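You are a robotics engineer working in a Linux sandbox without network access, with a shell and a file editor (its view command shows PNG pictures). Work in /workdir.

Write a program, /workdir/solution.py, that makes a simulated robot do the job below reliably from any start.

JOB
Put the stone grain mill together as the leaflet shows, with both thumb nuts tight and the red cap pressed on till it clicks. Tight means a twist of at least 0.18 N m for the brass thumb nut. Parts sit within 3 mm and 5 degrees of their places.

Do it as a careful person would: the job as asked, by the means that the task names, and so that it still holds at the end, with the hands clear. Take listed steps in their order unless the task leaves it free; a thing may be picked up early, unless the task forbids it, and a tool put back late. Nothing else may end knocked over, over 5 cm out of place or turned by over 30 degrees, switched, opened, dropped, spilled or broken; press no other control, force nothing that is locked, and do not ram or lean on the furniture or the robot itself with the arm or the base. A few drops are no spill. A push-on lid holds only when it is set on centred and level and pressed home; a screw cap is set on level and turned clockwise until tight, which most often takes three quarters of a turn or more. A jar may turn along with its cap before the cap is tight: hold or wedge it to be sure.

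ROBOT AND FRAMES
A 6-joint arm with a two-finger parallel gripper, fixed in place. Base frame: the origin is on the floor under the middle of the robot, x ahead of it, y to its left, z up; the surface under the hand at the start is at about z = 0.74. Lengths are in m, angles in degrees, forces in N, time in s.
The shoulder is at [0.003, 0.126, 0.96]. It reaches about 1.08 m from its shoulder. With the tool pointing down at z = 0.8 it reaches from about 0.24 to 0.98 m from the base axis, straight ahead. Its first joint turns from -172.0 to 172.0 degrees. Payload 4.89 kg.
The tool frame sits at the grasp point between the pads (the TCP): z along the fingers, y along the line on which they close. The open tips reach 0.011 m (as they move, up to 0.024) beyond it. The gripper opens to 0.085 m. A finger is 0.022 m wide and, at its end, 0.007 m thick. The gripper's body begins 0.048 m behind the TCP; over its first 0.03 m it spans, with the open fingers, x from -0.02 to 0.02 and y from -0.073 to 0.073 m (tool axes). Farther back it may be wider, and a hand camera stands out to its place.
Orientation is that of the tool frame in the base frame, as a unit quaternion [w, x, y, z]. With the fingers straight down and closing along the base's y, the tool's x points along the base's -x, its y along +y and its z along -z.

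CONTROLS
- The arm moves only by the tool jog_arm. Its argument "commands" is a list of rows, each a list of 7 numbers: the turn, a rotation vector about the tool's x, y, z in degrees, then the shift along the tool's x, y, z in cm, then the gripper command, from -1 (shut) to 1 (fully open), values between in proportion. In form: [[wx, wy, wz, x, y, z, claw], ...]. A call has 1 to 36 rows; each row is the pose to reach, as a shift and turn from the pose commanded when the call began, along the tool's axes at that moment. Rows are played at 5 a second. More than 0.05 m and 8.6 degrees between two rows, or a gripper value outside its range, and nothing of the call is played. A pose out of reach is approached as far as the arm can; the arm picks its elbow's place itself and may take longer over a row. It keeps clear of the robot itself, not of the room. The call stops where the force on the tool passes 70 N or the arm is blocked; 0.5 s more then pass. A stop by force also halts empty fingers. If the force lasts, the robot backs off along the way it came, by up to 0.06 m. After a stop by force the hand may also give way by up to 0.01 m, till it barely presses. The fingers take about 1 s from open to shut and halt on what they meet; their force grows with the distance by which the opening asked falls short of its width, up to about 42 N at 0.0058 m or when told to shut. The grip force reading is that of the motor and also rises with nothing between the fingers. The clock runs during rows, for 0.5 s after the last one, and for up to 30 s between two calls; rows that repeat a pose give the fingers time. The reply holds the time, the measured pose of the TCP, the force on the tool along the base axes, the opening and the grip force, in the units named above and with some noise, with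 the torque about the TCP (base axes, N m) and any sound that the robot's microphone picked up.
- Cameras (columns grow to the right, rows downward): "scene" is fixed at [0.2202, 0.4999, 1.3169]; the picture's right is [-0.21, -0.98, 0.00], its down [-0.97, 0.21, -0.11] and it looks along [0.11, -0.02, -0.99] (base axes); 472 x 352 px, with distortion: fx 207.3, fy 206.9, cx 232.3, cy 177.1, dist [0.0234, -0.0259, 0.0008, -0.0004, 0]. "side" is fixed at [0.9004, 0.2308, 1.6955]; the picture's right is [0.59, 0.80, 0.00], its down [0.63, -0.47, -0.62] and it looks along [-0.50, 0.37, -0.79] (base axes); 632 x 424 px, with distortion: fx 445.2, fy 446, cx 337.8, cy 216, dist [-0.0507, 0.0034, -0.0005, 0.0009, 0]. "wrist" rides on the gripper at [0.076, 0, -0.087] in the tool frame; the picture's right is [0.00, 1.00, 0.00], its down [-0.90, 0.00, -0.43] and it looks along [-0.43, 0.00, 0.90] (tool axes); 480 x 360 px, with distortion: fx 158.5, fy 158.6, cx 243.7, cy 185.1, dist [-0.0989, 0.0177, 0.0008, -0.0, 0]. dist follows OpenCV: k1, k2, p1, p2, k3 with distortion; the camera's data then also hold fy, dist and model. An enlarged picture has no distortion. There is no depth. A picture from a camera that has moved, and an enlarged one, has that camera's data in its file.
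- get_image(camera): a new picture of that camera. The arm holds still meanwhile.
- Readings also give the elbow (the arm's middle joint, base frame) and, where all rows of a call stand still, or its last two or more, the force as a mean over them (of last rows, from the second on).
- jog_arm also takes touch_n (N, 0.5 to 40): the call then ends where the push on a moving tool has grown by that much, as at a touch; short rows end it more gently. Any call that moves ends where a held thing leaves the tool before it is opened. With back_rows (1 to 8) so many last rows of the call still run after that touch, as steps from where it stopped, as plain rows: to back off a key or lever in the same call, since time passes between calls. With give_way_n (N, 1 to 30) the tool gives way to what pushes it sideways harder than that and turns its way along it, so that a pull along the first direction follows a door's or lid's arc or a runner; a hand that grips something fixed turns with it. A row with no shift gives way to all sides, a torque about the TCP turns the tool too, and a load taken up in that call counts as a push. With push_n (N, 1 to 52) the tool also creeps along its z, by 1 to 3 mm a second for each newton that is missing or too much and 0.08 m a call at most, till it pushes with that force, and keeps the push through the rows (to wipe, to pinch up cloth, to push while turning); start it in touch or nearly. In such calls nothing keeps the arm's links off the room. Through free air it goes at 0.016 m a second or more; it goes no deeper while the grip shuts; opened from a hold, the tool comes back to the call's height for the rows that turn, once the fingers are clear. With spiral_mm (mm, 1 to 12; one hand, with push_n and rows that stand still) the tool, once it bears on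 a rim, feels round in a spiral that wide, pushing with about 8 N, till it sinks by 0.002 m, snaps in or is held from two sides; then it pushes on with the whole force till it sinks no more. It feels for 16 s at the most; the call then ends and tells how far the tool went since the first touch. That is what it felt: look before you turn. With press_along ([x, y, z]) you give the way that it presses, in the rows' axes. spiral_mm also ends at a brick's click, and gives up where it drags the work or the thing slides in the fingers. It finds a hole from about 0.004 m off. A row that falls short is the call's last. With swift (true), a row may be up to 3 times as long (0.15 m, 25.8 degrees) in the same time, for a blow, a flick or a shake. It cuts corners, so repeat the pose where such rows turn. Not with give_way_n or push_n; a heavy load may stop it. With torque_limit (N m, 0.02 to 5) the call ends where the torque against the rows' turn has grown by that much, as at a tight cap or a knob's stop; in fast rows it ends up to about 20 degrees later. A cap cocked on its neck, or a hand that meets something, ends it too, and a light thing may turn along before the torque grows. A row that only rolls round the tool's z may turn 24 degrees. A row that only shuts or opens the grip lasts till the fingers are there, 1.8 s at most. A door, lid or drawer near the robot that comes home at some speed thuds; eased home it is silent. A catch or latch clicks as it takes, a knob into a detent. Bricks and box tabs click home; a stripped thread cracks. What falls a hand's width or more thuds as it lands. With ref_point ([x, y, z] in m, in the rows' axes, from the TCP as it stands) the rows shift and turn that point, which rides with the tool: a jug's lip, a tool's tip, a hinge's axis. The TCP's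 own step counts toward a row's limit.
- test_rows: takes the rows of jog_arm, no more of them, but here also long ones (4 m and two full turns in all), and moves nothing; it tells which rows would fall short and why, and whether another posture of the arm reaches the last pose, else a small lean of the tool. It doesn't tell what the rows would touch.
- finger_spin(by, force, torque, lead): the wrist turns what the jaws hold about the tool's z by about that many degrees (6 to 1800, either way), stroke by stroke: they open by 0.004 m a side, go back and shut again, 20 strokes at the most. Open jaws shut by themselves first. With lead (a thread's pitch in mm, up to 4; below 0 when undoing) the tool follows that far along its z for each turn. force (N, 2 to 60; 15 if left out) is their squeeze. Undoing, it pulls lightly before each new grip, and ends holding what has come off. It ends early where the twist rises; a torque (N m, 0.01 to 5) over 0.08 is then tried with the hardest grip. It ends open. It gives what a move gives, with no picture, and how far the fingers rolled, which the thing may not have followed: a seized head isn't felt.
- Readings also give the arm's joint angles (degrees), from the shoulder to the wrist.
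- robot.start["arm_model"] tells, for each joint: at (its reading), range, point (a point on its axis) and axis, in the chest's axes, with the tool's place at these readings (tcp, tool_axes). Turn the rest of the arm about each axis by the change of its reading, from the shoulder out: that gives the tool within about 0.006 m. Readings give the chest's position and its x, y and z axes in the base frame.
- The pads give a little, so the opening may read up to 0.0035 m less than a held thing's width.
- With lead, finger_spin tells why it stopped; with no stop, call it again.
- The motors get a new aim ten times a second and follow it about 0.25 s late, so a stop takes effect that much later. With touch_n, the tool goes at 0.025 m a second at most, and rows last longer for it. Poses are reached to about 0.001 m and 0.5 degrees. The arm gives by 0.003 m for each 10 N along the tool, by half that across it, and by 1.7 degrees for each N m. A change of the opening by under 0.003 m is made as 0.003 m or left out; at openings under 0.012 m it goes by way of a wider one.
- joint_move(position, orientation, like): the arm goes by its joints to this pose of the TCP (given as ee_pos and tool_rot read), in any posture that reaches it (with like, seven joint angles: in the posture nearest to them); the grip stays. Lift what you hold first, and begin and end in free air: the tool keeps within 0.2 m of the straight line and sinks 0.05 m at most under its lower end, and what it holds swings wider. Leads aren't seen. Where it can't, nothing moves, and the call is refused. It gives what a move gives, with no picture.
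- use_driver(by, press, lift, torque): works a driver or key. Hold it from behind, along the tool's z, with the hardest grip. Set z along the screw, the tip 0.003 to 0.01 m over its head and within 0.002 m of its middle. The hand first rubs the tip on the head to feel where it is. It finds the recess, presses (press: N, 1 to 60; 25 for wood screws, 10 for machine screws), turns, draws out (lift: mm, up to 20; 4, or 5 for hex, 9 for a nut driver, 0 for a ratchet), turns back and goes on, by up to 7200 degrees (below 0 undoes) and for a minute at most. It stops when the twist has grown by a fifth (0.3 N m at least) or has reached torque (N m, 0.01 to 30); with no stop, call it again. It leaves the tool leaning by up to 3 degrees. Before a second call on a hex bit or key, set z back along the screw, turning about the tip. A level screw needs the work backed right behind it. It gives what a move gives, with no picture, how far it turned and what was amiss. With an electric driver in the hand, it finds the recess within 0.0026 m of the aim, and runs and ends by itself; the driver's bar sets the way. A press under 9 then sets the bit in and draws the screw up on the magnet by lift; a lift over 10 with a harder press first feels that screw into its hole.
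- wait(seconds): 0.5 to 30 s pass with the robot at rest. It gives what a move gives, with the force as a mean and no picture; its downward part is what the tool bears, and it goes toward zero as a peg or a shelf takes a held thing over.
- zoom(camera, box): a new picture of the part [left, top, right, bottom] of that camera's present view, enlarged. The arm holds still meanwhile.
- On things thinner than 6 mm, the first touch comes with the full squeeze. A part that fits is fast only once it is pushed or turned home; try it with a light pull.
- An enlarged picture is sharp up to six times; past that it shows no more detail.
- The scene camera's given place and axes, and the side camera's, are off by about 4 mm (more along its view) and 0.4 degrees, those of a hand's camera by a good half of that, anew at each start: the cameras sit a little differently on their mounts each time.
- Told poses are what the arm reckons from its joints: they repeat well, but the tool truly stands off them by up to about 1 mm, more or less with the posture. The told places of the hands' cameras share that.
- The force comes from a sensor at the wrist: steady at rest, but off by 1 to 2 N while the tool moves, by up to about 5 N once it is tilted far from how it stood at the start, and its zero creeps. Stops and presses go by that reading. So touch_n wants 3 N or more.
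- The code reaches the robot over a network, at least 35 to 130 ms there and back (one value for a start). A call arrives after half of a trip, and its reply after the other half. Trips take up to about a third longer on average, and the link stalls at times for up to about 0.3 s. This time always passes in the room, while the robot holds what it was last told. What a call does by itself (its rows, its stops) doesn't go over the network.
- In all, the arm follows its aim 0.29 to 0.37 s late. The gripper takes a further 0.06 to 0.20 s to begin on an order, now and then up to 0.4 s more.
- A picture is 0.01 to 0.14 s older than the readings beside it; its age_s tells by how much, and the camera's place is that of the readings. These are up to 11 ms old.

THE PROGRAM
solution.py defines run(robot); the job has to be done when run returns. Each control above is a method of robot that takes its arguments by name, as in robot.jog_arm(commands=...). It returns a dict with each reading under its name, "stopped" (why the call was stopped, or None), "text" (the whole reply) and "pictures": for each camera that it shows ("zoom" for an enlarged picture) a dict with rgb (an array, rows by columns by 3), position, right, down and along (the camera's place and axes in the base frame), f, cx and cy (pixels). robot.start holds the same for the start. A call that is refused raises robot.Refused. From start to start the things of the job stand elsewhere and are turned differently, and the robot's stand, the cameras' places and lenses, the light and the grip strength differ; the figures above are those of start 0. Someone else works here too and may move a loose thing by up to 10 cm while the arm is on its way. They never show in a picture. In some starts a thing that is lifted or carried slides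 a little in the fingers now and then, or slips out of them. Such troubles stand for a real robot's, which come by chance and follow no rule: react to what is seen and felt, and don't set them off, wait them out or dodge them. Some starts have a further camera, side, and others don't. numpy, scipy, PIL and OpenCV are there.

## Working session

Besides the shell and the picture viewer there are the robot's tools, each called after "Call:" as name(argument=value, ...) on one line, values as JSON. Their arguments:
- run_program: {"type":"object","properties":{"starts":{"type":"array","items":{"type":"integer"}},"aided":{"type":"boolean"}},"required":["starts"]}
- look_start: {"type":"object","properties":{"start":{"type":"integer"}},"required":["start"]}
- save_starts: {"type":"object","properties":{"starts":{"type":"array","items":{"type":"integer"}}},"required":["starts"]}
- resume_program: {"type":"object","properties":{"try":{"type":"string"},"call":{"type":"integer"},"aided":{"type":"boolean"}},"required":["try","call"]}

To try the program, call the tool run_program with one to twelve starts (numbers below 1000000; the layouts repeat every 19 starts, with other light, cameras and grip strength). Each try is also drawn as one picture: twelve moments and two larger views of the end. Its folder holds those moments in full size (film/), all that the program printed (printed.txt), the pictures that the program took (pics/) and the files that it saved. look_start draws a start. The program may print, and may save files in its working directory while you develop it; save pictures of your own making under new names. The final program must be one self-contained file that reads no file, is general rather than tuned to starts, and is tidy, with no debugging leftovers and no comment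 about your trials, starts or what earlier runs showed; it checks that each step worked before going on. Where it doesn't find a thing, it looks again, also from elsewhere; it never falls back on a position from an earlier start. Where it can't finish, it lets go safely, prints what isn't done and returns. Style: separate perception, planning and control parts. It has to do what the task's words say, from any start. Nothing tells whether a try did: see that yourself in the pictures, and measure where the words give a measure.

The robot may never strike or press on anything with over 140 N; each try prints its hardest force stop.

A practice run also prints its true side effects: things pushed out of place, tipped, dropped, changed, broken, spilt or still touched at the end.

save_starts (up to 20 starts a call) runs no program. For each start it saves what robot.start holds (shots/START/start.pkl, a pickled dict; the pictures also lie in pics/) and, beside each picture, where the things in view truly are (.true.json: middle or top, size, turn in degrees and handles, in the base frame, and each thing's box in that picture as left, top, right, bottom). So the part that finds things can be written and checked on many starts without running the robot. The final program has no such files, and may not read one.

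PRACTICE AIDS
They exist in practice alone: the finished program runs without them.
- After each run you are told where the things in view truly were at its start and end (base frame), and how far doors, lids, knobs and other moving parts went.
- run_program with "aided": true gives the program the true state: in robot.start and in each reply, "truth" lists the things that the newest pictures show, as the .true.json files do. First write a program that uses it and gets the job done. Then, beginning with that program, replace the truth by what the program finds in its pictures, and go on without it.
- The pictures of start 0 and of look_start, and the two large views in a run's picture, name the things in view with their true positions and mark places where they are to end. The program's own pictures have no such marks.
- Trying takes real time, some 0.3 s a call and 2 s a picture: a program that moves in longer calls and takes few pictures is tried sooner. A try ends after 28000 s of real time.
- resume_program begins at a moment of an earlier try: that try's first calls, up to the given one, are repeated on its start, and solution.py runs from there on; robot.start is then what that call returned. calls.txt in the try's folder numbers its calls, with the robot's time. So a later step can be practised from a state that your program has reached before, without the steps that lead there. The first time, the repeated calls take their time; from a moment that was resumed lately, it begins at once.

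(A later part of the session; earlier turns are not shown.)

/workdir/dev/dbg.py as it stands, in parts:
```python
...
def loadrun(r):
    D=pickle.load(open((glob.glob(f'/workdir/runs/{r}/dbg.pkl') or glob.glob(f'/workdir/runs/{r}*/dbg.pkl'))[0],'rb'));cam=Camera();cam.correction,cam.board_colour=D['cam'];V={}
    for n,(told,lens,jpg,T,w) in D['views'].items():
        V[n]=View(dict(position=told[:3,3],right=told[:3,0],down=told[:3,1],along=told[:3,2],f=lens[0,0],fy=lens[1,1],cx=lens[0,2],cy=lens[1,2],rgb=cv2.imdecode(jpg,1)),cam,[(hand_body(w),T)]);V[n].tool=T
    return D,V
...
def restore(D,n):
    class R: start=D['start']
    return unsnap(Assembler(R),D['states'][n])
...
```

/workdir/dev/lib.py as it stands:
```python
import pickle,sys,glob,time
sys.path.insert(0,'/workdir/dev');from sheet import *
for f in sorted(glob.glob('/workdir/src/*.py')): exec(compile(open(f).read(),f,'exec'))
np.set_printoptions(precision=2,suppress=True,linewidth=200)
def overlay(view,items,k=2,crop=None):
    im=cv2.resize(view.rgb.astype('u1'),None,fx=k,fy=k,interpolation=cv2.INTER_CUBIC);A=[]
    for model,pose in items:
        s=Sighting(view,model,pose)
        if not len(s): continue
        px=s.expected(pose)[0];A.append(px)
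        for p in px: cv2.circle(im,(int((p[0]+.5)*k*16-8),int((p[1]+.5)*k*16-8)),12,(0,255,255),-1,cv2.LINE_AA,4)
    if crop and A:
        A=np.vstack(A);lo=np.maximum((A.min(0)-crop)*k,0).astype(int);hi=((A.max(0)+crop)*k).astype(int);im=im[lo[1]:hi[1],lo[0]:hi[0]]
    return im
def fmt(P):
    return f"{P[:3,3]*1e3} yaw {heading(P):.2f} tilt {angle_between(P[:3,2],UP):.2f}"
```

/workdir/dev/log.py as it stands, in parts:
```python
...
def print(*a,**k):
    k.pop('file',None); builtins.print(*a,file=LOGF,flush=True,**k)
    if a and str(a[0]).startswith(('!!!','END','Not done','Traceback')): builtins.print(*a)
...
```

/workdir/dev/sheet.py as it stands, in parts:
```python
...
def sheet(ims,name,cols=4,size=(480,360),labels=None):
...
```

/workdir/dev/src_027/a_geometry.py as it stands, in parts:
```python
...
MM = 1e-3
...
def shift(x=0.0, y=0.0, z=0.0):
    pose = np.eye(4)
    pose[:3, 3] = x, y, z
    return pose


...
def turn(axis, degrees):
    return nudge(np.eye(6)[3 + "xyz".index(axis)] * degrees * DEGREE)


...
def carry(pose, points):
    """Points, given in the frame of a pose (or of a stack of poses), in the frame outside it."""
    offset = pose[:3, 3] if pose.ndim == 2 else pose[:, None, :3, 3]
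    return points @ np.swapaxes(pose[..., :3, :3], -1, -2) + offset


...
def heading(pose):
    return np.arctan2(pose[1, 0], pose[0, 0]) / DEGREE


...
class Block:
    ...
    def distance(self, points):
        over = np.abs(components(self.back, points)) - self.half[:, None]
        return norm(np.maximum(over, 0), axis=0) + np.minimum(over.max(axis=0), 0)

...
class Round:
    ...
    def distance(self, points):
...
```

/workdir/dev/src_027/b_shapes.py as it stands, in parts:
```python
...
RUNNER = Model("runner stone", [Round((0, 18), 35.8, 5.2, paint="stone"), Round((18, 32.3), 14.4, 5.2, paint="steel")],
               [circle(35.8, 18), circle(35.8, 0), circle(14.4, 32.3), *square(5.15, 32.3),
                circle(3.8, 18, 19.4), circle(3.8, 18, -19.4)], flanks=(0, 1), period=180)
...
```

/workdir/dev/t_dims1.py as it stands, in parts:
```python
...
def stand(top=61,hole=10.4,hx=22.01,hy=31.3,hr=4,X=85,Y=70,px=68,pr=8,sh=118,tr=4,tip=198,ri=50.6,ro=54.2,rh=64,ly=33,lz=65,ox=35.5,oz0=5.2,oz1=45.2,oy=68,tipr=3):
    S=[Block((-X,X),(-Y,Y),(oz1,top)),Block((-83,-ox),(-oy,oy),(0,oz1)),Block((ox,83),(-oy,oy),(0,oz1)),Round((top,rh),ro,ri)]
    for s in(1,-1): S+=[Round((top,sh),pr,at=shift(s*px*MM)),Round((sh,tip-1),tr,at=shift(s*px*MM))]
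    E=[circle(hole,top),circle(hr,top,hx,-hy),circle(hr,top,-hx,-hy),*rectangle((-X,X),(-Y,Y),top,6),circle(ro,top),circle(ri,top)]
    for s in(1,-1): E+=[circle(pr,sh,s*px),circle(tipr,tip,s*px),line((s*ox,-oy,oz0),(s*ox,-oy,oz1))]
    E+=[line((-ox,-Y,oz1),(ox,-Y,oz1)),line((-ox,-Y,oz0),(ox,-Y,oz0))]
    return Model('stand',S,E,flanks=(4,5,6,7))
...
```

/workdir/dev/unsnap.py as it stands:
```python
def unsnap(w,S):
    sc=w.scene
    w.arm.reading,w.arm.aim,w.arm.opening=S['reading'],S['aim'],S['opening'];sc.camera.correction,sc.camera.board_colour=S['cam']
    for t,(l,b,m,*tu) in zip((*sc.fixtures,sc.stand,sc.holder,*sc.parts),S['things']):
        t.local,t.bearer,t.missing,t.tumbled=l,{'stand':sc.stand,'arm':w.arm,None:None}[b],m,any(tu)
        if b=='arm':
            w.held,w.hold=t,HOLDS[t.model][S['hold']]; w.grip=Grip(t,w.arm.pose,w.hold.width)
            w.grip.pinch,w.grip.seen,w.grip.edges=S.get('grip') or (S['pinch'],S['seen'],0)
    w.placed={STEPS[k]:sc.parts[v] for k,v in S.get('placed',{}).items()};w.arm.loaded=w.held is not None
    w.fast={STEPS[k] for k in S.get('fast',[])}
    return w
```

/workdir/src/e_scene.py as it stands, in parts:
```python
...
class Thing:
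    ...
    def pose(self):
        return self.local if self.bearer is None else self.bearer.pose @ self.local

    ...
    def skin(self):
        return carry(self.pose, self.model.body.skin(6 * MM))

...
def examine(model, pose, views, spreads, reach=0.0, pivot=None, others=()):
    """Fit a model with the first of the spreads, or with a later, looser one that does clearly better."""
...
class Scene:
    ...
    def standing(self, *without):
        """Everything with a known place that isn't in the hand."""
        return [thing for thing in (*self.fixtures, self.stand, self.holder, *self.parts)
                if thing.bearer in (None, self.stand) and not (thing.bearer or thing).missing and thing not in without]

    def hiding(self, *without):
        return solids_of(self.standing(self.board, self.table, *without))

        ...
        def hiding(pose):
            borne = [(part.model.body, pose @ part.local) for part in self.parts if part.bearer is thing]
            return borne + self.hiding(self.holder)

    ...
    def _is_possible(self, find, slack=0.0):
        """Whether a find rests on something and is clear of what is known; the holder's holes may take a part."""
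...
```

```bash
cd /workdir; cat src/i_worker.py src/j_job.py
```

```text
# ======================================================================================
# Control: looking, picking up and setting down
# ======================================================================================

class Worker:
    """The arm at work in the scene."""

    ATTEMPTS = 8
    # Where, in notches of the arm across the way in, a part is tried if it doesn't go in at once.
    PROBES = sorted((probe for probe in grid(range(-2, 3), range(-2, 3)) if 0 < norm(probe) < 2.5), key=norm)

    def __init__(self, robot):
        self.arm, self.scene, self.kinematics = Arm(robot), Scene(), Kinematics(robot.start)
        self.planner = Planner(self.kinematics, self.scene, self.arm)
        self.router = Router(self.kinematics, self.scene, self.arm)
        self.held = self.hold = self.grip = None
        self.setback, self.setbacks_in_hand = None, 0

    def persist(self, action, *arguments):
        """Carry out an action, and begin it anew after each setback."""
        for _ in range(self.ATTEMPTS):
            try:
                if self.setback:
                    self.regroup()
                return action(*arguments)
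            except Setback as setback:
                self.setback = setback
        raise self.setback

    def regroup(self):
        """After a setback, note what has become of the held part and draw back into free air."""
        setback, self.setback = self.setback, None
        self.setbacks_in_hand += 1
        if self.held and (self.held is self.scene.stand or isinstance(setback, Dropped)):
            self.let_go().lose()
        self.rise()

    def travel(self, goal):
        route = self.router.route(goal)
        if route is None:
            raise Setback("there is no clear way for the arm")
        flight, descent = route
        self.arm.aim = self.arm.pose
        if not (self.arm.follow(flight) and self.arm.follow(descent, touch_n=10)):
            raise Setback(f"the arm was stopped on its way: {self.arm.reading['stopped']}")

    def rise(self, height=0.0):
        """Lift a held part clear of the mill, or the empty hand a little and on to that height above the board."""
        arm = self.arm
        arm.aim = arm.pose
        if self.held:
            for offset in self.planner.way_clear(self.held):
                if offset.any() and not arm.slide(self.router.within_reach(offset), touch_n=8):
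                    raise Setback(f"the {self.abandon().model.name} doesn't come free")
        else:
            arm.slide(self.router.within_reach(max(height - self.router.headroom(arm.pose), self.planner.HOVER) * UP))

    def look(self, point, radius, at_held=False):
        blockers = [(hand_body(self.arm.width), self.arm.pose)]
        blockers += solids_of([self.held]) if self.held and not at_held else []
        return View(self.arm.picture(point, radius), self.scene.camera, blockers)

    def look_from_above(self, spots, height, radius):
        """Views of (target, way of looking, way that is down in the picture) spots, as far as they can be had."""
        views = []
        for target, way, down in spots:
            pose = self.router.viewpoint(target, height, way, down)
            if pose is not None and self.router.route(pose):
                self.travel(pose)
                views.append(self.look(target, radius))
        if not views:
            raise Setback("no place is found to look from")
        return views

    def look_around(self, target, yaws, height, radius):
        outwards = unit((target - self.kinematics.root) * [1, 1, 0])
        downs = [carry(turn("z", yaw), outwards) for yaw in yaws]
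        return self.look_from_above([(target, unit(-UP - 0.35 * np.cos(2.8 * index + 1) * down), down)
                                     for index, down in enumerate(downs)], height, radius)

    def sweep_board(self, offset=0.0):
        board = self.scene.board.pose
        rows = [([-0.3, -0.1, 0.1, 0.3], -0.05, 0.4, 0.21), ([0.27, 0, -0.27], 0.13, 0.45, 0.28)]
        return [view for places, y, height, radius in rows for view in self.look_from_above(
            [(carry(board, np.array([x + offset, y - offset, 0])), -UP, board[:3, 1]) for x in places], height, radius)]

    def look_closely(self, tool, thing, focus, radius, frame):
        """Views from near a tool pose of a thing round a focus; each takes in the frame, a (point, radius) ball."""
        views = []
        for pose in self.router.outlooks(tool, thing, focus, radius):
            self.travel(pose)
            views.append(self.look(*frame))
        if not views:
            raise Setback(f"no place is found from which to look at the {thing.model.name}")
        return views

    def survey(self):
        """Find the board, calibrate the camera on the stand, and find everything else."""
        scene, base, wide = self.scene, self.kinematics.root * [1, 1, 0], []
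        outwards = unit((self.arm.pose[:3, 3] - base) * [1, 1, 0])
        scene.board.missing = scene.stand.missing = True
        self.rise(0.34)
        for yaws in ((35, 0, -35), (-70, -15, 15, 70), (105, 0, -105)):
            if scene.board.missing:
                ways = [carry(turn("z", yaw), outwards) for yaw in yaws]
                spots = [(base + 0.62 * way + scene.ground * UP, -UP, way) for way in ways]
                wide += self.look_from_above(spots, 0.55, 1)
                scene.find_board(wide, base)
        if scene.board.missing:
            raise Setback("the board with the parts isn't found")
        views = self.sweep_board()
        scene.refit_board(views, 5)
        scene.search(views, [scene.stand])
        if not scene.stand.missing:
            scene.calibrate(self.look_around(scene.stand.middle - 0.02 * UP, (-130, -65, 0, 65, 130), 0.3, 0.115))
        if scene.stand.missing:
            raise Setback("the stand isn't found")
        scene.refit_board(views, 0)
        scene.find_leaflet(views + wide)
        scene.search(views, [scene.holder])
        scene.search(views, scene.missing)

    def find_missing(self):
        """Look for whatever is missing: near its last place, then all over the board, then once more from elsewhere."""
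        scene = self.scene
        if scene.stand.missing:
            self.rise(0.28)
        for thing in scene.missing:
            if thing.missing and thing.local is not None:
                last = thing.middle * [1, 1, 0] + scene.ground * UP
                scene.search(self.look_around(last, (-60, 0, 60), 0.42, 0.22), scene.missing, last)
        for offset in (0.04, -0.04):
            if scene.missing:
                scene.search(self.sweep_board(offset), scene.missing)
            for thing in scene.missing:
                thing.tumbled = thing in scene.parts
        if scene.stand.missing:
            raise Setback("the stand isn't found")

    def check_surroundings(self, point):
        if not self.scene.review(self.look(point, 1), point):
            raise Setback("things aren't where they were")

    def plan_transfer(self, thing, seat):
        transfer = self.planner.transfer(thing, seat)
        if transfer is None or transfer.blockers:
            raise Setback(f"there is no room to take the {thing.model.name}")
        return transfer

    def grasp(self, thing, seat):
        """Take hold of a thing so that it can go to the seat, after a close look at it and at what stands round it."""
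        arm, hover, radius = self.arm, shift(z=self.planner.HOVER), thing.model.body.radius + 15 * MM
        arm.set_opening(OPEN)
        _, hold, pose, tool, *_ = self.plan_transfer(thing, seat)
        views = self.look_closely(hover @ tool, thing, carry(pose, hold.at[:3, 3]), 2 * radius, (thing.middle, radius))
        if not self.scene.confirm(thing, views):
            raise Setback(f"the {thing.model.name} isn't where it was")
        _, hold, pose, tool, *_ = self.plan_transfer(thing, seat)
        arm.set_opening(hold.wide)
        self.travel(hover @ tool)
        arm.trim(hover @ tool, 0 * UP)
        self.check_surroundings(thing.middle)
        arm.glide(tool, touch_n=3)
        if norm((arm.pose - tool)[:3, 3]) > 2.5 * MM:
            raise Setback(f"the fingers met something on their way to the {thing.model.name}")
        arm.set_opening(0)
        if not max(hold.width - 4.5 * MM, 1.5 * MM) < arm.width < hold.width + 3 * MM:
            arm.set_opening(hold.wide)
            thing.missing = True
            raise Setback(f"the fingers missed the {thing.model.name}")
        thing.put(hold.centred(pose, arm.pose), arm)
        self.held, self.hold, self.grip = thing, hold, Grip(thing, arm.pose, hold.width)
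        arm.loaded, self.setbacks_in_hand = True, 0

    def pick(self, thing, seat):
        self.grasp(thing, seat)
        self.measure_held()
        self.rise()

    def measure_held(self):
        """See how the held part sits in the fingers; whether it has slid since the last look."""
        slid = self.grip.update([self.look(*ball, at_held=True) for ball in self.grip.sights], self.scene.hiding())
        if self.held.tumbled:
            raise Setback(f"the {self.held.model.name} isn't seen in the fingers")
        return slid

    def let_go(self, bearer=None):
        """Open the fingers; the thing that they held."""
        thing, self.held = self.held, None
        thing.put(thing.pose, bearer)
        thing.tumbled = thing.pose[2, 2] < 0.9
        self.arm.set_opening(self.hold.loose)
        return thing

    def abandon(self):
        """Lower the held part till it bears, however it sits in the fingers, and let go; the thing that was held."""
        self.arm.slide(-(self.router.headroom(self.arm.pose) + 30 * MM) * UP, 4 * MM, touch_n=4)
        thing = self.let_go()
        thing.lose()
        return thing

    def tool_for(self, seat):
        tool = self.planner.delivery(self.held, self.hold, seat)
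        if tool is None:
            raise Setback(f"the {self.held.model.name} can't be brought to its place")
        return tool

    def approach(self, seat):
        """Bring the held part over a seat, and see that all is as it was, there and in the fingers."""
        self.travel(seat.way[-1] @ self.tool_for(seat))
        self.check_surroundings(seat.poses[0][:3, 3])
        self.measure_held()

    def lower(self, seat):
        """Lower the held part into a seat till it bears, trying a little aside where it catches."""
        arm, part, tool, caught = self.arm, self.held, self.tool_for(seat), np.inf
        place, across = tool @ part.local, arm.NOTCH * np.array([np.cross(tool[:3, 1], UP), tool[:3, 1]])
        mouth = shift(z=5 * MM - self.planner.STANDOFF) @ seat.way[-1] @ tool
        self.travel(mouth)
        arm.trim(mouth, part.local[:3, 3])
        while True:
            arm.slide(((place - arm.aim @ part.local)[2, 3] - 2.5 * MM) * UP, 2 * MM, touch_n=5)
            short = (part.pose - place)[2, 3]
            if 1.8 * MM < short < caught - 2 * MM:
                slid = self.measure_held()
                short = caught = (part.pose - place)[2, 3]
                above = shift(z=short + 2 * MM) @ place @ inv(part.local) if slid else shift(z=2 * MM) @ arm.pose
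                probes = [np.zeros(2)] * slid + self.PROBES
            if short <= 1.8 * MM:
                return
            if not probes:
                raise Setback(f"the {part.model.name} doesn't go down to its place")
            lifted = shift(z=2 * MM) @ arm.aim
            arm.follow([lifted, lifted, *straight(lifted, shift(*probes.pop(0) @ across) @ above, 5 * MM)])

    def set_down(self, seat):
        """Put the held part down in a waiting place: on the board, or in a hole of the holder."""
        holder = self.scene.holder
        if not holder.missing and holder not in seat.avoid:
            before, hole = holder.pose, seat.poses[0][:3, 3] + 16 * MM * UP
            above = seat.way[-1] @ self.tool_for(seat)
            if not self.scene.confirm(holder, self.look_closely(above, holder, hole, 35 * MM, (hole, 60 * MM))):
                raise Setback("the holder isn't where it was")
            seat = seat._replace(poses=[holder.pose @ inv(before) @ pose for pose in seat.poses])
        self.approach(seat)
        self.lower(seat)
        self.let_go()
        self.rise()

    def move_aside(self, thing, goal=None):
        """Make the first move that gets a thing out of the way or, if a goal is given, handier for that goal."""
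        move = self.planner.detour(thing, goal)
        if move is None:
            thing.tumbled, radius = True, thing.model.body.radius + 20 * MM
            self.scene.confirm(thing, self.look_around(thing.middle, (-90, 0, 90), 0.27, radius))
            raise Setback(f"no way is found to move the {thing.model.name}")
        self.pick(*move)
        self.set_down(move[1])

    def put_away(self):
        """Set the held part down in a waiting place or, if that can't be done, on any free spot."""
        if not self.held.tumbled and self.setbacks_in_hand < 4:
            for seat in self.planner.parkings(self.held):
                if self.planner.delivery(self.held, self.hold, seat) is not None:
                    return self.set_down(seat)
        tool = self.router.over_spot(self.held, self.planner.free_spots(self.held))
        if tool is not None and self.router.route(tool):
            self.travel(tool)
        self.abandon()
        return self.rise()


# ======================================================================================
# Control: the job
# ======================================================================================

class Assembler(Worker):
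    """Fits the parts to the mill."""

    NUT_PITCH, NUT_TORQUE = 1.25, 0.28

    def __init__(self, robot):
        super().__init__(robot)
        # The part that is on the mill for each step, and the steps whose part has been pushed, screwed or pressed fast.
        self.placed, self.fast = {}, set()

    def shift_stand(self):
        """Slide the stand, a stage at a time, if the work on it can't be done where it is."""
        stand, planner = self.scene.stand, self.planner
        for _ in range(20):
            seat = not planner.stand_suits(stand.pose) and planner.stand_stage()
            if not seat:
                break
            blockers = planner.transfer(stand, seat).blockers
            if blockers:
                self.move_aside(blockers[0])
            else:
                self.grasp(stand, seat)
                self.arm.glide(seat.poses[0] @ inv(stand.local), 4 * MM, touch_n=20)
                self.let_go().lose()
                self.find_missing()
        planner.stand_way = []

    def spares(self, step):
        """The loose parts that could serve for a step."""
        return [thing for thing in self.scene.loose if thing.model is step.model and not thing.missing]

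    def fetch(self, step):
        """Pick up a part for the step, first moving what is in its way, or the part itself, to a waiting place."""
        planner = self.planner
        for _ in range(8):
            seat = planner.seat(step)
            options = [(planner.transfer(thing, seat), thing) for thing in self.spares(step)]
            if not options:
                raise Setback(f"the {step.model.name} isn't found")
            transfer, thing = min(options, key=lambda option: option[0].cost if option[0] else np.inf)
            if transfer and not transfer.blockers:
                self.arm.set_opening(OPEN)
                self.line_up(step, transfer.give)
                return self.pick(thing, planner.seat(step))
            if transfer:
                self.move_aside(transfer.blockers[0])
            else:
                self.move_aside(thing, seat)
        raise Setback(f"no way is found to bring the {step.model.name} to its place")

    def confirm_stand(self, close):
        if not self.scene.confirm_stand(self.look(self.scene.stand.middle, 0.13), close):
            raise Setback("the mill isn't where it was")

    def line_up(self, step, tool):
        """Look at the step's place on the mill from close by, with the hand turned as it will be there."""
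        guide, focus = self.scene.fitted(step.guide), carry(self.scene.stand.pose, step.focus)
        above = self.planner.seat(step).way[-1] @ tool
        close = self.look_closely(above, guide, focus, step.radius, (focus, step.radius))
        self.confirm_stand(close)
        if guide.model is not STAND:
            self.scene.refine_guide(guide, close)

    def enter_drawer(self, step, seat):
        """Bring the flour catcher into its opening, as far as the fingers can go along."""
        arm, drawer, tool = self.arm, self.held, self.tool_for(seat)
        entry = [pose @ inv(drawer.local) for pose in drawer_entry(self.scene.stand.pose @ step.place)]
        self.travel(seat.way[-1] @ tool)
        if arm.glide(entry[0], touch_n=5):
            arm.trim(entry[0], carry(drawer.local, DRAWER_CORNER))
            arm.follow([row for pair in zip(entry, entry[1:]) for row in straight(*pair, 2 * MM, 2) + [pair[1]] * 2])
            arm.glide(tool, 3 * MM, touch_n=3)
        if norm((tool - arm.pose)[:3, 3]) > 20 * MM:
            raise Setback("the flour catcher doesn't go in")

    def place(self, step):
        """Bring the held part to the mill and leave it there. One that slips out over its place may yet be in it."""
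        part, seat = self.held, self.planner.seat(step)
        self.arm.clicked = False
        try:
            self.approach(seat)
            if step.model is DRAWER:
                self.enter_drawer(step, seat)
            else:
                self.lower(seat)
            if step.model is CAP and self.press(15):
                self.fast.add(step)
        except Dropped:
            if norm((part.pose - seat.poses[0])[:2, 3]) > (45 * MM if step.model is DRAWER else 10 * MM):
                raise
        self.placed[step] = self.let_go(self.scene.stand)
        left = {DRAWER: step.way_left(part.local), NUT: step.drop * MM}.get(step.model, 0)
        part.local = shift(*left * step.way_out) @ step.place @ turn("z", heading(part.local))
        self.rise((step.entry + 10) * MM)

    def inspect(self, step):
        """Look at the step's part on the mill, and give its pose. One that sits amiss counts as loose again."""
        scene, part = self.scene, self.placed[step]
        radius = part.model.body.radius + 15 * MM
        views = self.look_closely(self.arm.pose, part, part.middle, 2 * radius, (part.middle, radius))
        for last_look in (False, True):
            views += self.look_around(part.middle, (-90, 0, 90), 0.27, radius) if last_look else []
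            self.confirm_stand(views)
            find = scene.find_fitted(part, views, step.way_out)
            local = inv(scene.stand.pose) @ find.pose
            if find.edges > 0.42 and step.takes(local):
                part.local = shift(*(step.way_left(local) - step.way_left(part.local)) * step.way_out) @ part.local
                return find.pose
        if step not in self.fast:
            self.placed.pop(step).lose()
        raise Setback(f"the {part.model.name} isn't seen in its place")

    def push_drawer(self, step, _):
        """Push the flour catcher home with the shut fingertips."""
        arm, drawer, home = self.arm, self.scene.drawer, self.planner.pushing(step)
        if home is None:
            raise Setback("the knob of the flour catcher can't be reached")
        way, out = self.scene.stand.pose[:3, 1], step.way_left(drawer.local) + 6 * MM
        arm.set_opening(0)
        self.travel(shift(*40 * MM * UP - out * way) @ home)
        if arm.slide(-40 * MM * UP, touch_n=4):
            arm.slide(out * way, 2 * MM, touch_n=3)
            drawer.local = step.place @ shift(y=(arm.pose - home)[:3, 3] @ way)
            self.fast.add(step)
            arm.slide(-6 * MM * way)
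        self.rise()

    def spin_nut(self, step, pose):
        """Spin a nut that sits on its post down, for a while or till it is tight."""
        arm, hold = self.arm, HOLDS[NUT][0]
        tool = self.planner.over(pose, hold, self.placed[step])
        if tool is None:
            raise Setback("the thumb nut can't be reached from above")
        arm.set_opening(hold.wide)
        self.travel(shift(z=20 * MM) @ tool)
        arm.trim(shift(z=20 * MM) @ tool, 0 * UP)
        if not arm.glide(tool, touch_n=3):
            raise Setback("the fingers met something on their way to the thumb nut")
        stop = arm.spin(by=1800, force=25, lead=self.NUT_PITCH, torque=self.NUT_TORQUE)
        if "torque asked" in (stop or ""):
            self.fast.add(step)
        self.rise()

    def press(self, force):
        """Press straight down with a force, unless there has been a click already; whether there has been one."""
        if not self.arm.clicked:
            self.arm.slide(-(4 + 0.4 * force) * MM * UP, MM, touch_n=force)
            self.arm.slide(0.3 * MM * (self.arm.force[2] - 2) * UP)
        return self.arm.clicked

    def press_cap(self, step, pose):
        """Press the cap on with the shut fingertips."""
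        tool = self.planner.over(pose, Hold(0, 0, 15, 0, 0), self.placed[step])
        if tool is None:
            raise Setback("the red cap can't be reached from above")
        self.arm.set_opening(0)
        self.travel(shift(z=20 * MM) @ tool)
        self.arm.glide(tool, 2 * MM, touch_n=3)
        if not (self.press(20) or self.press(36)):
            raise Setback("the red cap doesn't click")
        self.fast.add(step)
        self.rise()

    def do(self, step):
        """Carry out one step of the leaflet, or what is left of it after a setback."""
        if self.held and (self.held.model is not step.model or self.held.tumbled or self.setbacks_in_hand > 1):
            self.put_away()
        self.find_missing()
        for part in self.spares(step):
            if step.takes(inv(self.scene.stand.pose) @ part.pose):
                part.put(part.pose, self.scene.stand)
                self.placed[step] = part
        if self.held:
            self.line_up(step, self.tool_for(self.planner.seat(step)))
        elif step not in self.placed:
            if not self.placed:
                self.shift_stand()
            self.fetch(step)
        if self.held:
            self.place(step)
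        finish = {DRAWER: self.push_drawer, NUT: self.spin_nut, CAP: self.press_cap}.get(step.model)
        for _ in range(8):
            pose = self.inspect(step)
            if not finish or step in self.fast and step.way_left(self.placed[step].local) < 2 * MM:
                return
            finish(step, pose)
        raise Setback(f"the {step.model.name} doesn't go home")

    def withdraw(self):
        """Put down whatever is still held, and draw the hand back."""
        if self.held:
            self.put_away()
        self.rise(0.3)

    def assemble(self):
        steps = list(STEPS)
        try:
            self.persist(self.survey)
            while steps:
                self.persist(self.do, steps[0])
                steps.pop(0)
        except Setback as setback:
            print(f"Not done: {', '.join(step.model.name for step in steps)}; {setback}.")
        try:
            self.persist(self.withdraw)
        except Setback as setback:
            print(f"Not done: drawing the hand back; {setback}.")


def run(robot):
    Assembler(robot).assemble()
```

```bash
cd /workdir; cat dev/log.py | head -120; cat dev/dbg.py; cat dev/build.sh; cat dev/resume.py
```

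```text
# ---------------------------------------------------------------- dev logging
import pickle, time, traceback, re
np.set_printoptions(precision=2, suppress=True, linewidth=200)
import builtins,sys
LOGF=open('log.txt','w')
def print(*a,**k):
    k.pop('file',None); builtins.print(*a,file=LOGF,flush=True,**k)
    if a and str(a[0]).startswith(('!!!','END','Not done','Traceback')): builtins.print(*a)
W=None; TRUTH={}; NPIC=[0]; OV=[]
TN={'beech mill stand':STAND,'bronze bush':BUSH,'flat-sided bed stone':BED,'steel spindle':SPINDLE,'white spacer ring':RING,'round runner stone':RUNNER,'beech casing':CASING,'copper hopper':HOPPER,'dark bridge bar':BRIDGE,'black crank':CRANK,'flour catcher':DRAWER,'black sleeve':SLEEVE,'brass thumb nut':NUT,'red spindle cap':CAP}
def fmt(P): return f"{P[:3,3]*1e3} yaw {heading(P):.1f} tilt {angle_between(P[:3,2],UP):.1f}"
def stepf(a,b): return step_between(a,b)*[1e3,1e3,1e3,57.3,57.3,57.3]
class Spy:
    def __init__(s,r): s.r=r; s.start=r.start; s.Refused=r.Refused; s.n=0
    def __getattr__(s,k):
        f=getattr(s.r,k)
        def g(**a):
            o=f(**a); s.n+=1
            if k=='zoom': NPIC[0]=s.n; TRUTH['last']=o.get('truth',[])
            extra={x:y for x,y in a.items() if x!='commands'}
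            snd=re.findall(r'heard[^\n]*',o['text'])
            if snd or k not in('zoom',) and (k!='jog_arm' or 'push_n' in a or o.get('stopped')):
                st=o.get('stopped'); st='touch' if st and 'as much as was asked' in st else st
                hp=(inv(W.scene.stand.pose)@shift(*o['ee_pos'])@shift(*W.arm.pose[:3,:3]@W.held.local[:3,3]))[:3,3]*1e3 if W.held and k!='zoom' else ''
                print(f"    #{s.n} {k[:6]} {list(extra.values())} {st} at{hp} F={np.array(o.get('mean force',o.get('ft_force')))} T={np.array(o.get('ft_torque'))} w={o.get('grip_width',0)*1e3:.1f} {snd or ''}")
                if k=='finger_spin': print('      tool z',(o['ee_pos'][2]-W.scene.ground)*1e3,[l for l in o['text'].split('\n') if 'roll' in l])
            if k=='jog_arm' and not o.get('stopped'):
                r=a['commands'][-1]; e=stepf(W.arm.aim@nudge(np.r_[np.array(r[3:6])/100,np.array(r[:3])*DEGREE]),shift(*o['ee_pos'])@nudge(np.r_[0,0,0,Rotation.from_quat(np.roll(o['tool_rot'],-1)).as_rotvec()]))
                if np.abs(e).max()>3 and 'push_n' not in a: print('  SHORT',s.n,len(a['commands']),e,o['text'].replace('\n',' | ')[:900])
            return o
        return g
_examine=examine
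QUIET=[0];REV=[0]
def examine(model,pose,views,spreads,*a,**k):
    f=_examine(model,pose,views,spreads,*a,**k)
    if QUIET[0]==1 and REV[0] and (f.shown>.4 and f.score<.6 or model is STAND): print(f"    review {model.name} e{f.edges:.2f} p{f.paint:.2f} s{f.shown:.2f}")
    if not QUIET[0]:
        print(f"    see {model.name} #{NPIC[0]} e{f.edges:.2f} p{f.paint:.2f} s{f.shown:.2f} d{stepf(pose@shift(*model.body.middle),f.pose@shift(*model.body.middle))}") if model not in Scene.LOOKALIKES or a[:1] else 0
        OV.append((NPIC[0],model.name,f.pose,pose,[v.n for v in views]))
    return f
_improve=improve
def improve(find,views,*a,**k):
    QUIET[0]+=1; f=_improve(find,views,*a,**k); QUIET[0]-=1
    if not QUIET[0] and f is not find:
        m=shift(*f.model.body.middle); print(f"    improved {f.model.name} e{f.edges:.2f} p{f.paint:.2f} s{f.shown:.2f} d{stepf(find.pose@m,f.pose@m)}"); OV.append((NPIC[0],f.model.name,f.pose,find.pose,[v.n for v in views]))
    return f
VIEWS={}
def wrap(cls,name,quiet=False,after=None,say=True):
    f=getattr(cls,name)
    def g(self,*a,**k):
        if say: print(f"{name} {[getattr(getattr(x,'model',None),'name','') for x in a if hasattr(x,'model')]} #{W.arm.robot.n} t={W.arm.reading['t']:.0f}")
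        QUIET[0]+=quiet; REV[0]=name=='review'
        try: r=f(self,*a,**k)
        finally: QUIET[0]-=quiet; REV[0]=0
        if after: after(self,r,*a)
        return r
    setattr(cls,name,g)
_rg=Worker.regroup
def rg(w): print('!!! SETBACK',w.setback,f'#{w.arm.robot.n}'); _rg(w)
Worker.regroup=rg
def a_look(w,v,*a):
    v.n=NPIC[0]; VIEWS[v.n]=(v.told,v.lens,cv2.imencode('.jpg',v.rgb.astype('u1'),[1,97])[1],w.arm.pose,w.arm.width)
def a_survey(w,r): print('  cam',stepf(SAME,w.scene.camera.correction),'stand',fmt(w.scene.stand.pose),'missing',[t.model.name for t in w.scene.missing])
def a_pick(w,r,t,s): print('  held',t.model.name,'hold',HOLDS[t.model].index(w.hold),'w %.1f'%(w.arm.width*1e3),'lean %.0f'%np.degrees(np.arcsin(w.arm.pose[2,0])),'F',w.arm.force)
def a_lower(w,r,st): print('  LOWER',w.held.model.name,'gap %.1f'%((w.held.pose-st.poses[0])[2,3]*1e3),'in stand',fmt(inv(w.scene.stand.pose)@w.held.pose),'F',w.arm.force)
def a_align(a,r,tool,p):
    if W.held: print('  trim err',(carry(a.pose,p)-carry(tool,p))*1e3,stepf(tool,a.pose)[3:])
def a_inspect(w,r,st):
    L=inv(w.scene.stand.pose)@r; m=min((stepf(st.place,p) for p in st.model.turned(L,2)),key=lambda s:norm(s[3:])); print('  INSPECT',st.model.name,m)
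    T=TRUTH['last']; S=[t for t in T if 'stand' in t['name']]
    for t in T if S else []:
        d=carry(inv(shift(*S[0]['centre'][:2],S[0]['foot_top_z'][0])@turn('z',S[0]['yaw'])),np.array(t['centre']))*1e3
        if TN.get(t['name']) is st.model and norm(np.array(t['centre'])-carry(r,st.model.body.middle))<.03: print('  TRUE',t['name'],d.round(1),'foot',round((t['foot_top_z'][0]-S[0]['foot_top_z'][0])*1e3),'yaw',t['yaw']-S[0]['yaw'],'tilt',t['tilt'],'| stand',S[0]['centre'],S[0]['yaw'])
def a_review(sc,r,*a):
    if not r: print('  review missing',[t.model.name for t in sc.missing])
_mh=Worker.measure_held
def mh(w):
    l=w.held.local; r=_mh(w); T=[t for t in TRUTH['last'] if TN.get(t['name']) is w.held.model and norm(t['centre']-w.held.middle)<.03]; P=w.grip.pinch
    print('    in hand','SLID'*r,'d',stepf(P,w.held.local@inv(l)@P),*[f"true-believed {(w.arm.pose@P)[:3,:3].T@(t['centre']-w.held.middle)*1e3} tilt {t['tilt']}/{angle_between(w.held.pose[:3,2],UP):.1f}" for t in T]); return r
Worker.measure_held=mh
wrap(Worker,'look',after=a_look,say=False); wrap(Worker,'survey',True,a_survey); _fm=Worker.find_missing
def fm(w):
    M=w.scene.missing
    if M:
        STATES[w.arm.robot.n]=snap(w); t0=time.process_time()
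        print('find_missing',[t.model.name for t in M],f'#{w.arm.robot.n}'); QUIET[0]+=1; REV[0]=0
        try: _fm(w)
        finally: QUIET[0]-=1
        for t in M:
            print('  ',t.model.name,'STILL MISSING' if t.missing else 'found '+fmt(shift(z=-w.scene.ground)@t.pose@shift(*t.model.body.middle)),'cpu %.0f'%(time.process_time()-t0),[(x['centre'],x['tilt']) for x in TRUTH['last'] if TN.get(x['name']) is t.model])
            if not t.missing: OV.append((NPIC[0],t.model.name,t.pose,t.pose,sorted(VIEWS)[-3:]))
Worker.find_missing=fm
wrap(Worker,'pick',after=a_pick); wrap(Worker,'set_down'); wrap(Worker,'put_away'); wrap(Worker,'abandon'); wrap(Assembler,'inspect',after=a_inspect); wrap(Assembler,'place'); wrap(Assembler,'spin_nut'); wrap(Assembler,'press_cap'); wrap(Assembler,'push_drawer'); wrap(Assembler,'shift_stand'); wrap(Scene,'review',True,a_review,False)
wrap(Worker,'lower',after=a_lower,say=False); wrap(Arm,'trim',after=a_align,say=False); wrap(Assembler,'do')
_init=Worker.__init__
def init(self,robot):
    global W
    W=self; _init(self,robot)
Worker.__init__=init
STATES={}
def snap(w):
    sc=w.scene; ths=(*sc.fixtures,sc.stand,sc.holder,*sc.parts)
    return dict(things=[(t.local,'stand' if t.bearer is sc.stand else 'arm' if t.bearer else None,t.missing,t.tumbled) for t in ths],reading={k:v for k,v in w.arm.reading.items() if k not in('pictures','truth')},aim=w.arm.aim,opening=w.arm.opening,
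        placed={STEPS.index(k):sc.parts.index(v) for k,v in w.placed.items()},fast=[STEPS.index(k) for k in w.fast],grip=(w.grip.pinch,w.grip.seen,w.grip.edges) if w.held else None,hold=HOLDS[w.held.model].index(w.hold) if w.held else None,cam=(sc.camera.correction,sc.camera.board_colour))
for nm in ('do','place','pick','inspect'):
    def mk(f):
        def g(self,*a,**k):
            STATES[self.arm.robot.n]=snap(self); return f(self,*a,**k)
        return g
    setattr(Assembler,nm,mk(getattr(Assembler,nm)))
_run=run
def run(robot):
    t0=time.time()
    try: _run(Spy(robot))
    except Exception: print(traceback.format_exc(limit=-3))
    print('END real %.0f s, cpu %.0f, sim %.0f s, calls %d'%(time.time()-t0,time.process_time(),W.arm.reading['t'],W.arm.robot.n))
    pickle.dump(dict(views=VIEWS,ov=OV,states={**STATES,'end':snap(W)},start=W.arm.robot.start,cam=(W.scene.camera.correction,W.scene.camera.board_colour)),open('dbg.pkl','wb'))
exec(open('/workdir/dev/lib.py').read())
MODELS={m.name:m for m in list(globals().values()) if isinstance(m,Model)}
def loadrun(r):
    D=pickle.load(open((glob.glob(f'/workdir/runs/{r}/dbg.pkl') or glob.glob(f'/workdir/runs/{r}*/dbg.pkl'))[0],'rb'));cam=Camera();cam.correction,cam.board_colour=D['cam'];V={}
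    for n,(told,lens,jpg,T,w) in D['views'].items():
        V[n]=View(dict(position=told[:3,3],right=told[:3,0],down=told[:3,1],along=told[:3,2],f=lens[0,0],fy=lens[1,1],cx=lens[0,2],cy=lens[1,2],rgb=cv2.imdecode(jpg,1)),cam,[(hand_body(w),T)]);V[n].tool=T
    return D,V
exec(open('/workdir/dev/unsnap.py').read())
def restore(D,n):
    class R: start=D['start']
    return unsnap(Assembler(R),D['states'][n])
def lean_of(tool): return np.degrees(np.arcsin(np.clip(tool[2,0],-1,1)))
if __name__=='__main__' and len(sys.argv)>2 and 'dbg' in sys.argv[0]:
    D,V=loadrun(sys.argv[1]);ns=[n for a in sys.argv[2:] for n in (range(int(a.split('-')[0]),int(a.split('-')[-1])+1)) if n in V]
    ims=[overlay(V[n],list({name:(MODELS[name],P) for _,name,P,P0,vs in D['ov'] if n in vs}.values())) for n in ns]
    c=3 if len(ns)<=9 else 4
    sheet(ims,'/workdir/m1.png',cols=min(c,len(ns)),size=(1800//c,1350//c),labels=ns)
#!/bin/bash
# usage: build.sh [extra dev files...]
cd /workdir; cat src/*.py "$@" > solution.py; python3 -c "import ast;ast.parse(open('solution.py').read())"; wc -l solution.py
#!/usr/bin/env python3
# usage: resume.py RUN N [experiment.py]  -> solution.py that carries on from the state logged at call N
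import sys,pickle,base64,glob,subprocess
run,n=sys.argv[1],int(sys.argv[2])
D=pickle.load(open(glob.glob(f'/workdir/runs/{run}*/dbg.pkl')[0],'rb'))
print(sorted(k for k in D['states'] if k!='end') if n not in D['states'] else 'ok')
import numpy as np
st={k:v for k,v in D['start'].items() if k not in('pictures','truth')}
w=dict(D['start']['pictures']['wrist']); shape=w.pop('rgb').shape
blob=base64.b64encode(pickle.dumps((st,w,shape,D['states'][n],n)))
open('/tmp/res.py','w').write(f'''
import base64
ST,WR,SHAPE,S0,N0=pickle.loads(base64.b64decode({blob!r}))
def todo(w): return STEPS[max([STEPS.index(k) for k in w.placed],default=0):] if not w.held else [k for k in STEPS if k not in w.placed]
def experiment(w):
    for st in todo(w): w.persist(w.do,st)
def _run(spy):
    now=spy.start; spy.start={{**ST,'pictures':{{'wrist':{{**WR,'rgb':np.zeros(SHAPE,'u1')}}}}}}; spy.n=N0
    if 'truth' in now: spy.start['truth']=now['truth']
    experiment(unsnap(Assembler(spy),S0))
''')
subprocess.run(['dev/build.sh','dev/log.py','dev/unsnap.py','/tmp/res.py',*sys.argv[3:]],cwd='/workdir')
```

```bash
cd /workdir; grep -n "" runs/028_start100/log.txt | awk -F'#' '1' | sed -n '/#49[0-9]/,/#600/p' | cut -c1-220 | head -120
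```

```text
239:    #494 jog_ar [5] touch at[ 0.28 -0.35 86.96] F=[-0.4 -1.  -4.2] T=[ 0.11  0.03 -0.01] w=29.6 
240:    see runner stone #495 e0.70 p0.72 s0.31 d[-0.2  -0.16 -5.77  0.27  0.19  0.72]
241:    see runner stone #495 e0.69 p0.63 s0.31 d[0.09 0.56 0.17 1.98 0.03 0.28]
242:    in hand  d [-0.13  0.01  0.09  0.26 -1.82 -0.12] true-believed [1.16 0.49 5.12] tilt 0/1.5
243:    #497 jog_ar [5] touch at[ 1.64  0.94 87.06] F=[-0.7 -0.6 -4.6] T=[0.09 0.03 0.01] w=29.6 
244:    #499 jog_ar [5] touch at[ 0.8   0.18 87.46] F=[ 0.  -0.6 -4. ] T=[0.1  0.02 0.  ] w=29.6 
245:    #501 jog_ar [5] touch at[-0.17  1.04 87.46] F=[ 0.2 -0.8 -3.8] T=[ 0.07  0.09 -0.01] w=29.6 
246:    #503 jog_ar [5] touch at[-0.21  0.82 87.16] F=[-0.1 -1.  -4.2] T=[0.06 0.08 0.  ] w=29.6 
247:    #505 jog_ar [5] touch at[ 0.66  0.17 87.16] F=[-0.2 -0.7 -4.6] T=[0.07 0.06 0.  ] w=29.6 
248:    #507 jog_ar [5] touch at[ 1.41  1.22 87.07] F=[-1.  -1.3 -4.4] T=[0.14 0.01 0.01] w=29.6 
249:    #509 jog_ar [5] touch at[-0.41 -0.02 87.06] F=[ 0.  -1.  -4.3] T=[0.1  0.   0.01] w=29.6 
250:    #511 jog_ar [5] touch at[-0.62  1.3  87.16] F=[-0.4 -1.  -4.5] T=[0.05 0.08 0.01] w=29.6 
251:    #513 jog_ar [5] touch at[ 1.43  1.16 87.24] F=[-0.4 -1.1 -4.6] T=[ 0.08  0.09 -0.01] w=29.6 
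252:    #515 jog_ar [5] touch at[ 0.52 -0.5  87.07] F=[ 0.  -0.6 -4.8] T=[0.08 0.01 0.01] w=29.6 
253:    #517 jog_ar [5] touch at[ 0.4   1.68 87.34] F=[-0.1 -1.  -4. ] T=[ 0.08  0.07 -0.01] w=29.6 
254:    #519 jog_ar [5] touch at[-0.78  0.86 87.47] F=[ 0.4 -0.7 -4.9] T=[0.01 0.11 0.02] w=29.6 
255:    #521 jog_ar [5] touch at[ 1.63  0.01 87.18] F=[-0.2 -0.1 -4.7] T=[0.02 0.07 0.04] w=29.6 
256:    #523 jog_ar [5] touch at[ 1.83  0.99 87.16] F=[-0.5 -0.2 -4.7] T=[0.08 0.1  0.  ] w=29.6 
257:    #525 jog_ar [5] touch at[ 1.44 -0.51 87.36] F=[ 0.2 -0.5 -4.4] T=[0.08 0.03 0.01] w=29.6 
258:    #527 jog_ar [5] touch at[ 1.19  1.24 87.08] F=[ 0.  -0.9 -4.5] T=[ 0.05  0.11 -0.01] w=29.6 
259:    #529 jog_ar [5] touch at[ 0.38 -0.34 87.13] F=[ 0.4 -0.5 -4.5] T=[0.05 0.07 0.01] w=29.6 
260:    #531 jog_ar [5] touch at[-0.32  1.41 87.18] F=[-0.1 -0.9 -4.8] T=[0.02 0.09 0.  ] w=29.6 
261:    #533 jog_ar [5] touch at[-0.69  0.8  87.25] F=[ 0.8 -0.6 -4.4] T=[-0.01  0.04  0.  ] w=29.6 
262:    #535 jog_ar [5] touch at[-1.28  0.92 87.26] F=[ 0.4 -0.8 -4.6] T=[-0.01  0.06  0.02] w=29.6 
263:!!! SETBACK the runner stone doesn't go down to its place #535
264:    #536 jog_ar [8] stopped in row 12: the held thing left the tool; the commanded pose is now the measured one at[ -0.43   0.83 240.06] F=[-0.3 -1.  -2.3] T=[ 0.02  0.1  -0.01] w=0.0 
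265:!!! SETBACK the part has slipped out of the fingers #536
266:do ['runner stone'] #538 t=1028
267:find_missing ['runner stone'] #538
268:   runner stone found [534.74 744.03  18.82] yaw 82.7 tilt 4.8 cpu 68 [([0.389, 0.492, 0.851], 0)]
269:    see runner stone #564 e0.28 p0.50 s0.29 d[ 2.58  2.04  1.31 -0.27 -0.29 -1.18]
270:    improved runner stone e0.42 p0.52 s0.18 d[  1.1   -1.16  -5.39 -11.27  -2.49  -1.07]
271:!!! SETBACK no way is found to move the runner stone #564
272:do ['runner stone'] #565 t=1136
273:find_missing ['runner stone'] #565
274:   runner stone found [539.46 745.31  14.51] yaw 88.3 tilt 3.2 cpu 47 [([0.389, 0.492, 0.851], 0)]
275:    see runner stone #591 e0.39 p0.50 s0.22 d[ 2.25  1.99  0.68 -0.11 -0.27 -2.25]
276:!!! SETBACK no way is found to move the runner stone #591
277:do ['runner stone'] #592 t=1240
278:find_missing ['runner stone'] #592
279:   runner stone found [539.7  745.96  12.79] yaw 58.7 tilt 2.8 cpu 37 [([0.389, 0.492, 0.851], 0)]
280:    see runner stone #619 e0.39 p0.54 s0.15 d[ 0.76  4.61  0.61  0.25  0.16 -7.61]
281:    improved runner stone e0.66 p0.52 s0.09 d[ -0.46   2.47 -11.35   6.66  11.25   9.93]
282:!!! SETBACK no way is found to move the runner stone #619
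283:do ['runner stone'] #620 t=1341
284:    see runner stone #628 e0.54 p0.52 s0.09 d[-0.16  0.7  -1.28 -1.37  0.77  5.8 ]
285:    improved runner stone e0.67 p0.57 s0.08 d[-1.61  3.48 -1.89 -6.41 -3.35 -8.01]
286:!!! SETBACK no way is found to move the runner stone #628
287:do ['runner stone'] #629 t=1366
288:    see runner stone #637 e0.58 p0.59 s0.07 d[-0.32  0.82 -2.61  1.95  3.09  0.29]
289:    improved runner stone e0.69 p0.55 s0.08 d[-1.28  2.12  1.42  3.38 -0.28  0.92]
290:Not done: runner stone, casing, hopper, sleeve, sleeve, bridge bar, thumb nut, thumb nut, crank, red cap; no way is found to move the runner stone.
291:!!! SETBACK no way is found to move the runner stone #637
292:END real 1205 s, cpu 251, sim 1394 s, calls 639
```

```bash
cd /workdir; cat dev/lib.py | head -40; cat dev/unsnap.py; cat > /tmp/d1.py <<'E'
import sys
exec(open('/workdir/dev/dbg.py').read())
D,V=loadrun('028_start100')
print([n for n in V if 536<n<566])
w=restore(D,538); sc=w.scene
th=[t for t in sc.missing][0]
print(th.model.name, th.tumbled, (inv(sc.stand.pose)@th.pose)[:3,3]*1e3)
ns=[n for n in V if 538<n<566][:3]
views=[V[n] for n in ns]
true=sc.stand.pose@shift(z=.083)@turn('z',heading(inv(sc.stand.pose)@th.pose))
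for dy in (0,11,-11,45,90):
    f=examine(RUNNER,true@turn('z',dy),views,sc.RESTING,4*MM,others=sc.hiding(sc.holder)); print(dy,f.edges,f.paint,f.shown,f.sure,sc._is_possible(f),(inv(sc.stand.pose)@f.pose)[:3,3]*1e3)
sheet([overlay(V[n],[(RUNNER,true)]) for n in ns],'/workdir/m1.png',cols=3,size=(600,450),labels=ns)
E
python3 /tmp/d1.py
```

```text
import pickle,sys,glob,time
sys.path.insert(0,'/workdir/dev');from sheet import *
for f in sorted(glob.glob('/workdir/src/*.py')): exec(compile(open(f).read(),f,'exec'))
np.set_printoptions(precision=2,suppress=True,linewidth=200)
def overlay(view,items,k=2,crop=None):
    im=cv2.resize(view.rgb.astype('u1'),None,fx=k,fy=k,interpolation=cv2.INTER_CUBIC);A=[]
    for model,pose in items:
        s=Sighting(view,model,pose)
        if not len(s): continue
        px=s.expected(pose)[0];A.append(px)
        for p in px: cv2.circle(im,(int((p[0]+.5)*k*16-8),int((p[1]+.5)*k*16-8)),12,(0,255,255),-1,cv2.LINE_AA,4)
    if crop and A:
        A=np.vstack(A);lo=np.maximum((A.min(0)-crop)*k,0).astype(int);hi=((A.max(0)+crop)*k).astype(int);im=im[lo[1]:hi[1],lo[0]:hi[0]]
    return im
def fmt(P):
    return f"{P[:3,3]*1e3} yaw {heading(P):.2f} tilt {angle_between(P[:3,2],UP):.2f}"
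def unsnap(w,S):
    sc=w.scene
    w.arm.reading,w.arm.aim,w.arm.opening=S['reading'],S['aim'],S['opening'];sc.camera.correction,sc.camera.board_colour=S['cam']
    for t,(l,b,m,*tu) in zip((*sc.fixtures,sc.stand,sc.holder,*sc.parts),S['things']):
        t.local,t.bearer,t.missing,t.tumbled=l,{'stand':sc.stand,'arm':w.arm,None:None}[b],m,any(tu)
        if b=='arm':
            w.held,w.hold=t,HOLDS[t.model][S['hold']]; w.grip=Grip(t,w.arm.pose,w.hold.width)
            w.grip.pinch,w.grip.seen,w.grip.edges=S.get('grip') or (S['pinch'],S['seen'],0)
    w.placed={STEPS[k]:sc.parts[v] for k,v in S.get('placed',{}).items()};w.arm.loaded=w.held is not None
    w.fast={STEPS[k] for k in S.get('fast',[])}
    return w
[540, 542, 544, 546, 548, 550, 552, 554, 556, 558, 560, 562, 564]
runner stone True [ -0.43   0.83 240.06]
0 0.7146642593389134 0.7162399783635126 0.8848684210526315 True False [-0.52 -0.66 81.77]
11 0.7434214453478458 0.7154915303982124 0.8848684210526315 True False [-0.47 -0.66 81.78]
-11 0.691780438927028 0.7148767646643344 0.8717105263157895 True False [-0.52 -0.64 81.67]
45 0.6476972245371317 0.7190042851808123 0.8618421052631579 True False [-0.44 -0.75 81.92]
90 0.6791807571769662 0.7166165119513613 0.8552631578947368 True False [-0.51 -0.68 81.86]
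```

```bash
cd /workdir; cat >> /tmp/d1.py <<'E'
f=examine(RUNNER,true,views,sc.RESTING,4*MM,others=sc.hiding(sc.holder))
pts=carry(f.pose,RUNNER.body.skin(5*MM))
for t in sc.standing():
    g=t.model.body.distance(pts,0.02,t.pose)
    if g.min()<.02: print(t.model.name,g.min()*1e3,np.mean(g<0),norm(t.middle-pts.mean(axis=0))*1e3)
E
python3 /tmp/d1.py | tail -6
```

```text
90 0.6791807571769662 0.7166165119513613 0.8552631578947368 True False [-0.51 -0.68 81.86]
stand 16.753314581030963 0.0 4.781469990169714
bronze bush 7.3808337286243955 0.0 32.443149685927686
bed stone 0.6109672292631436 0.0 22.711601407093386
spindle -1.0884550155917236 0.06415620641562064 43.83884121804897
white ring -0.5778440773663955 0.01813110181311018 15.130945102038414
```

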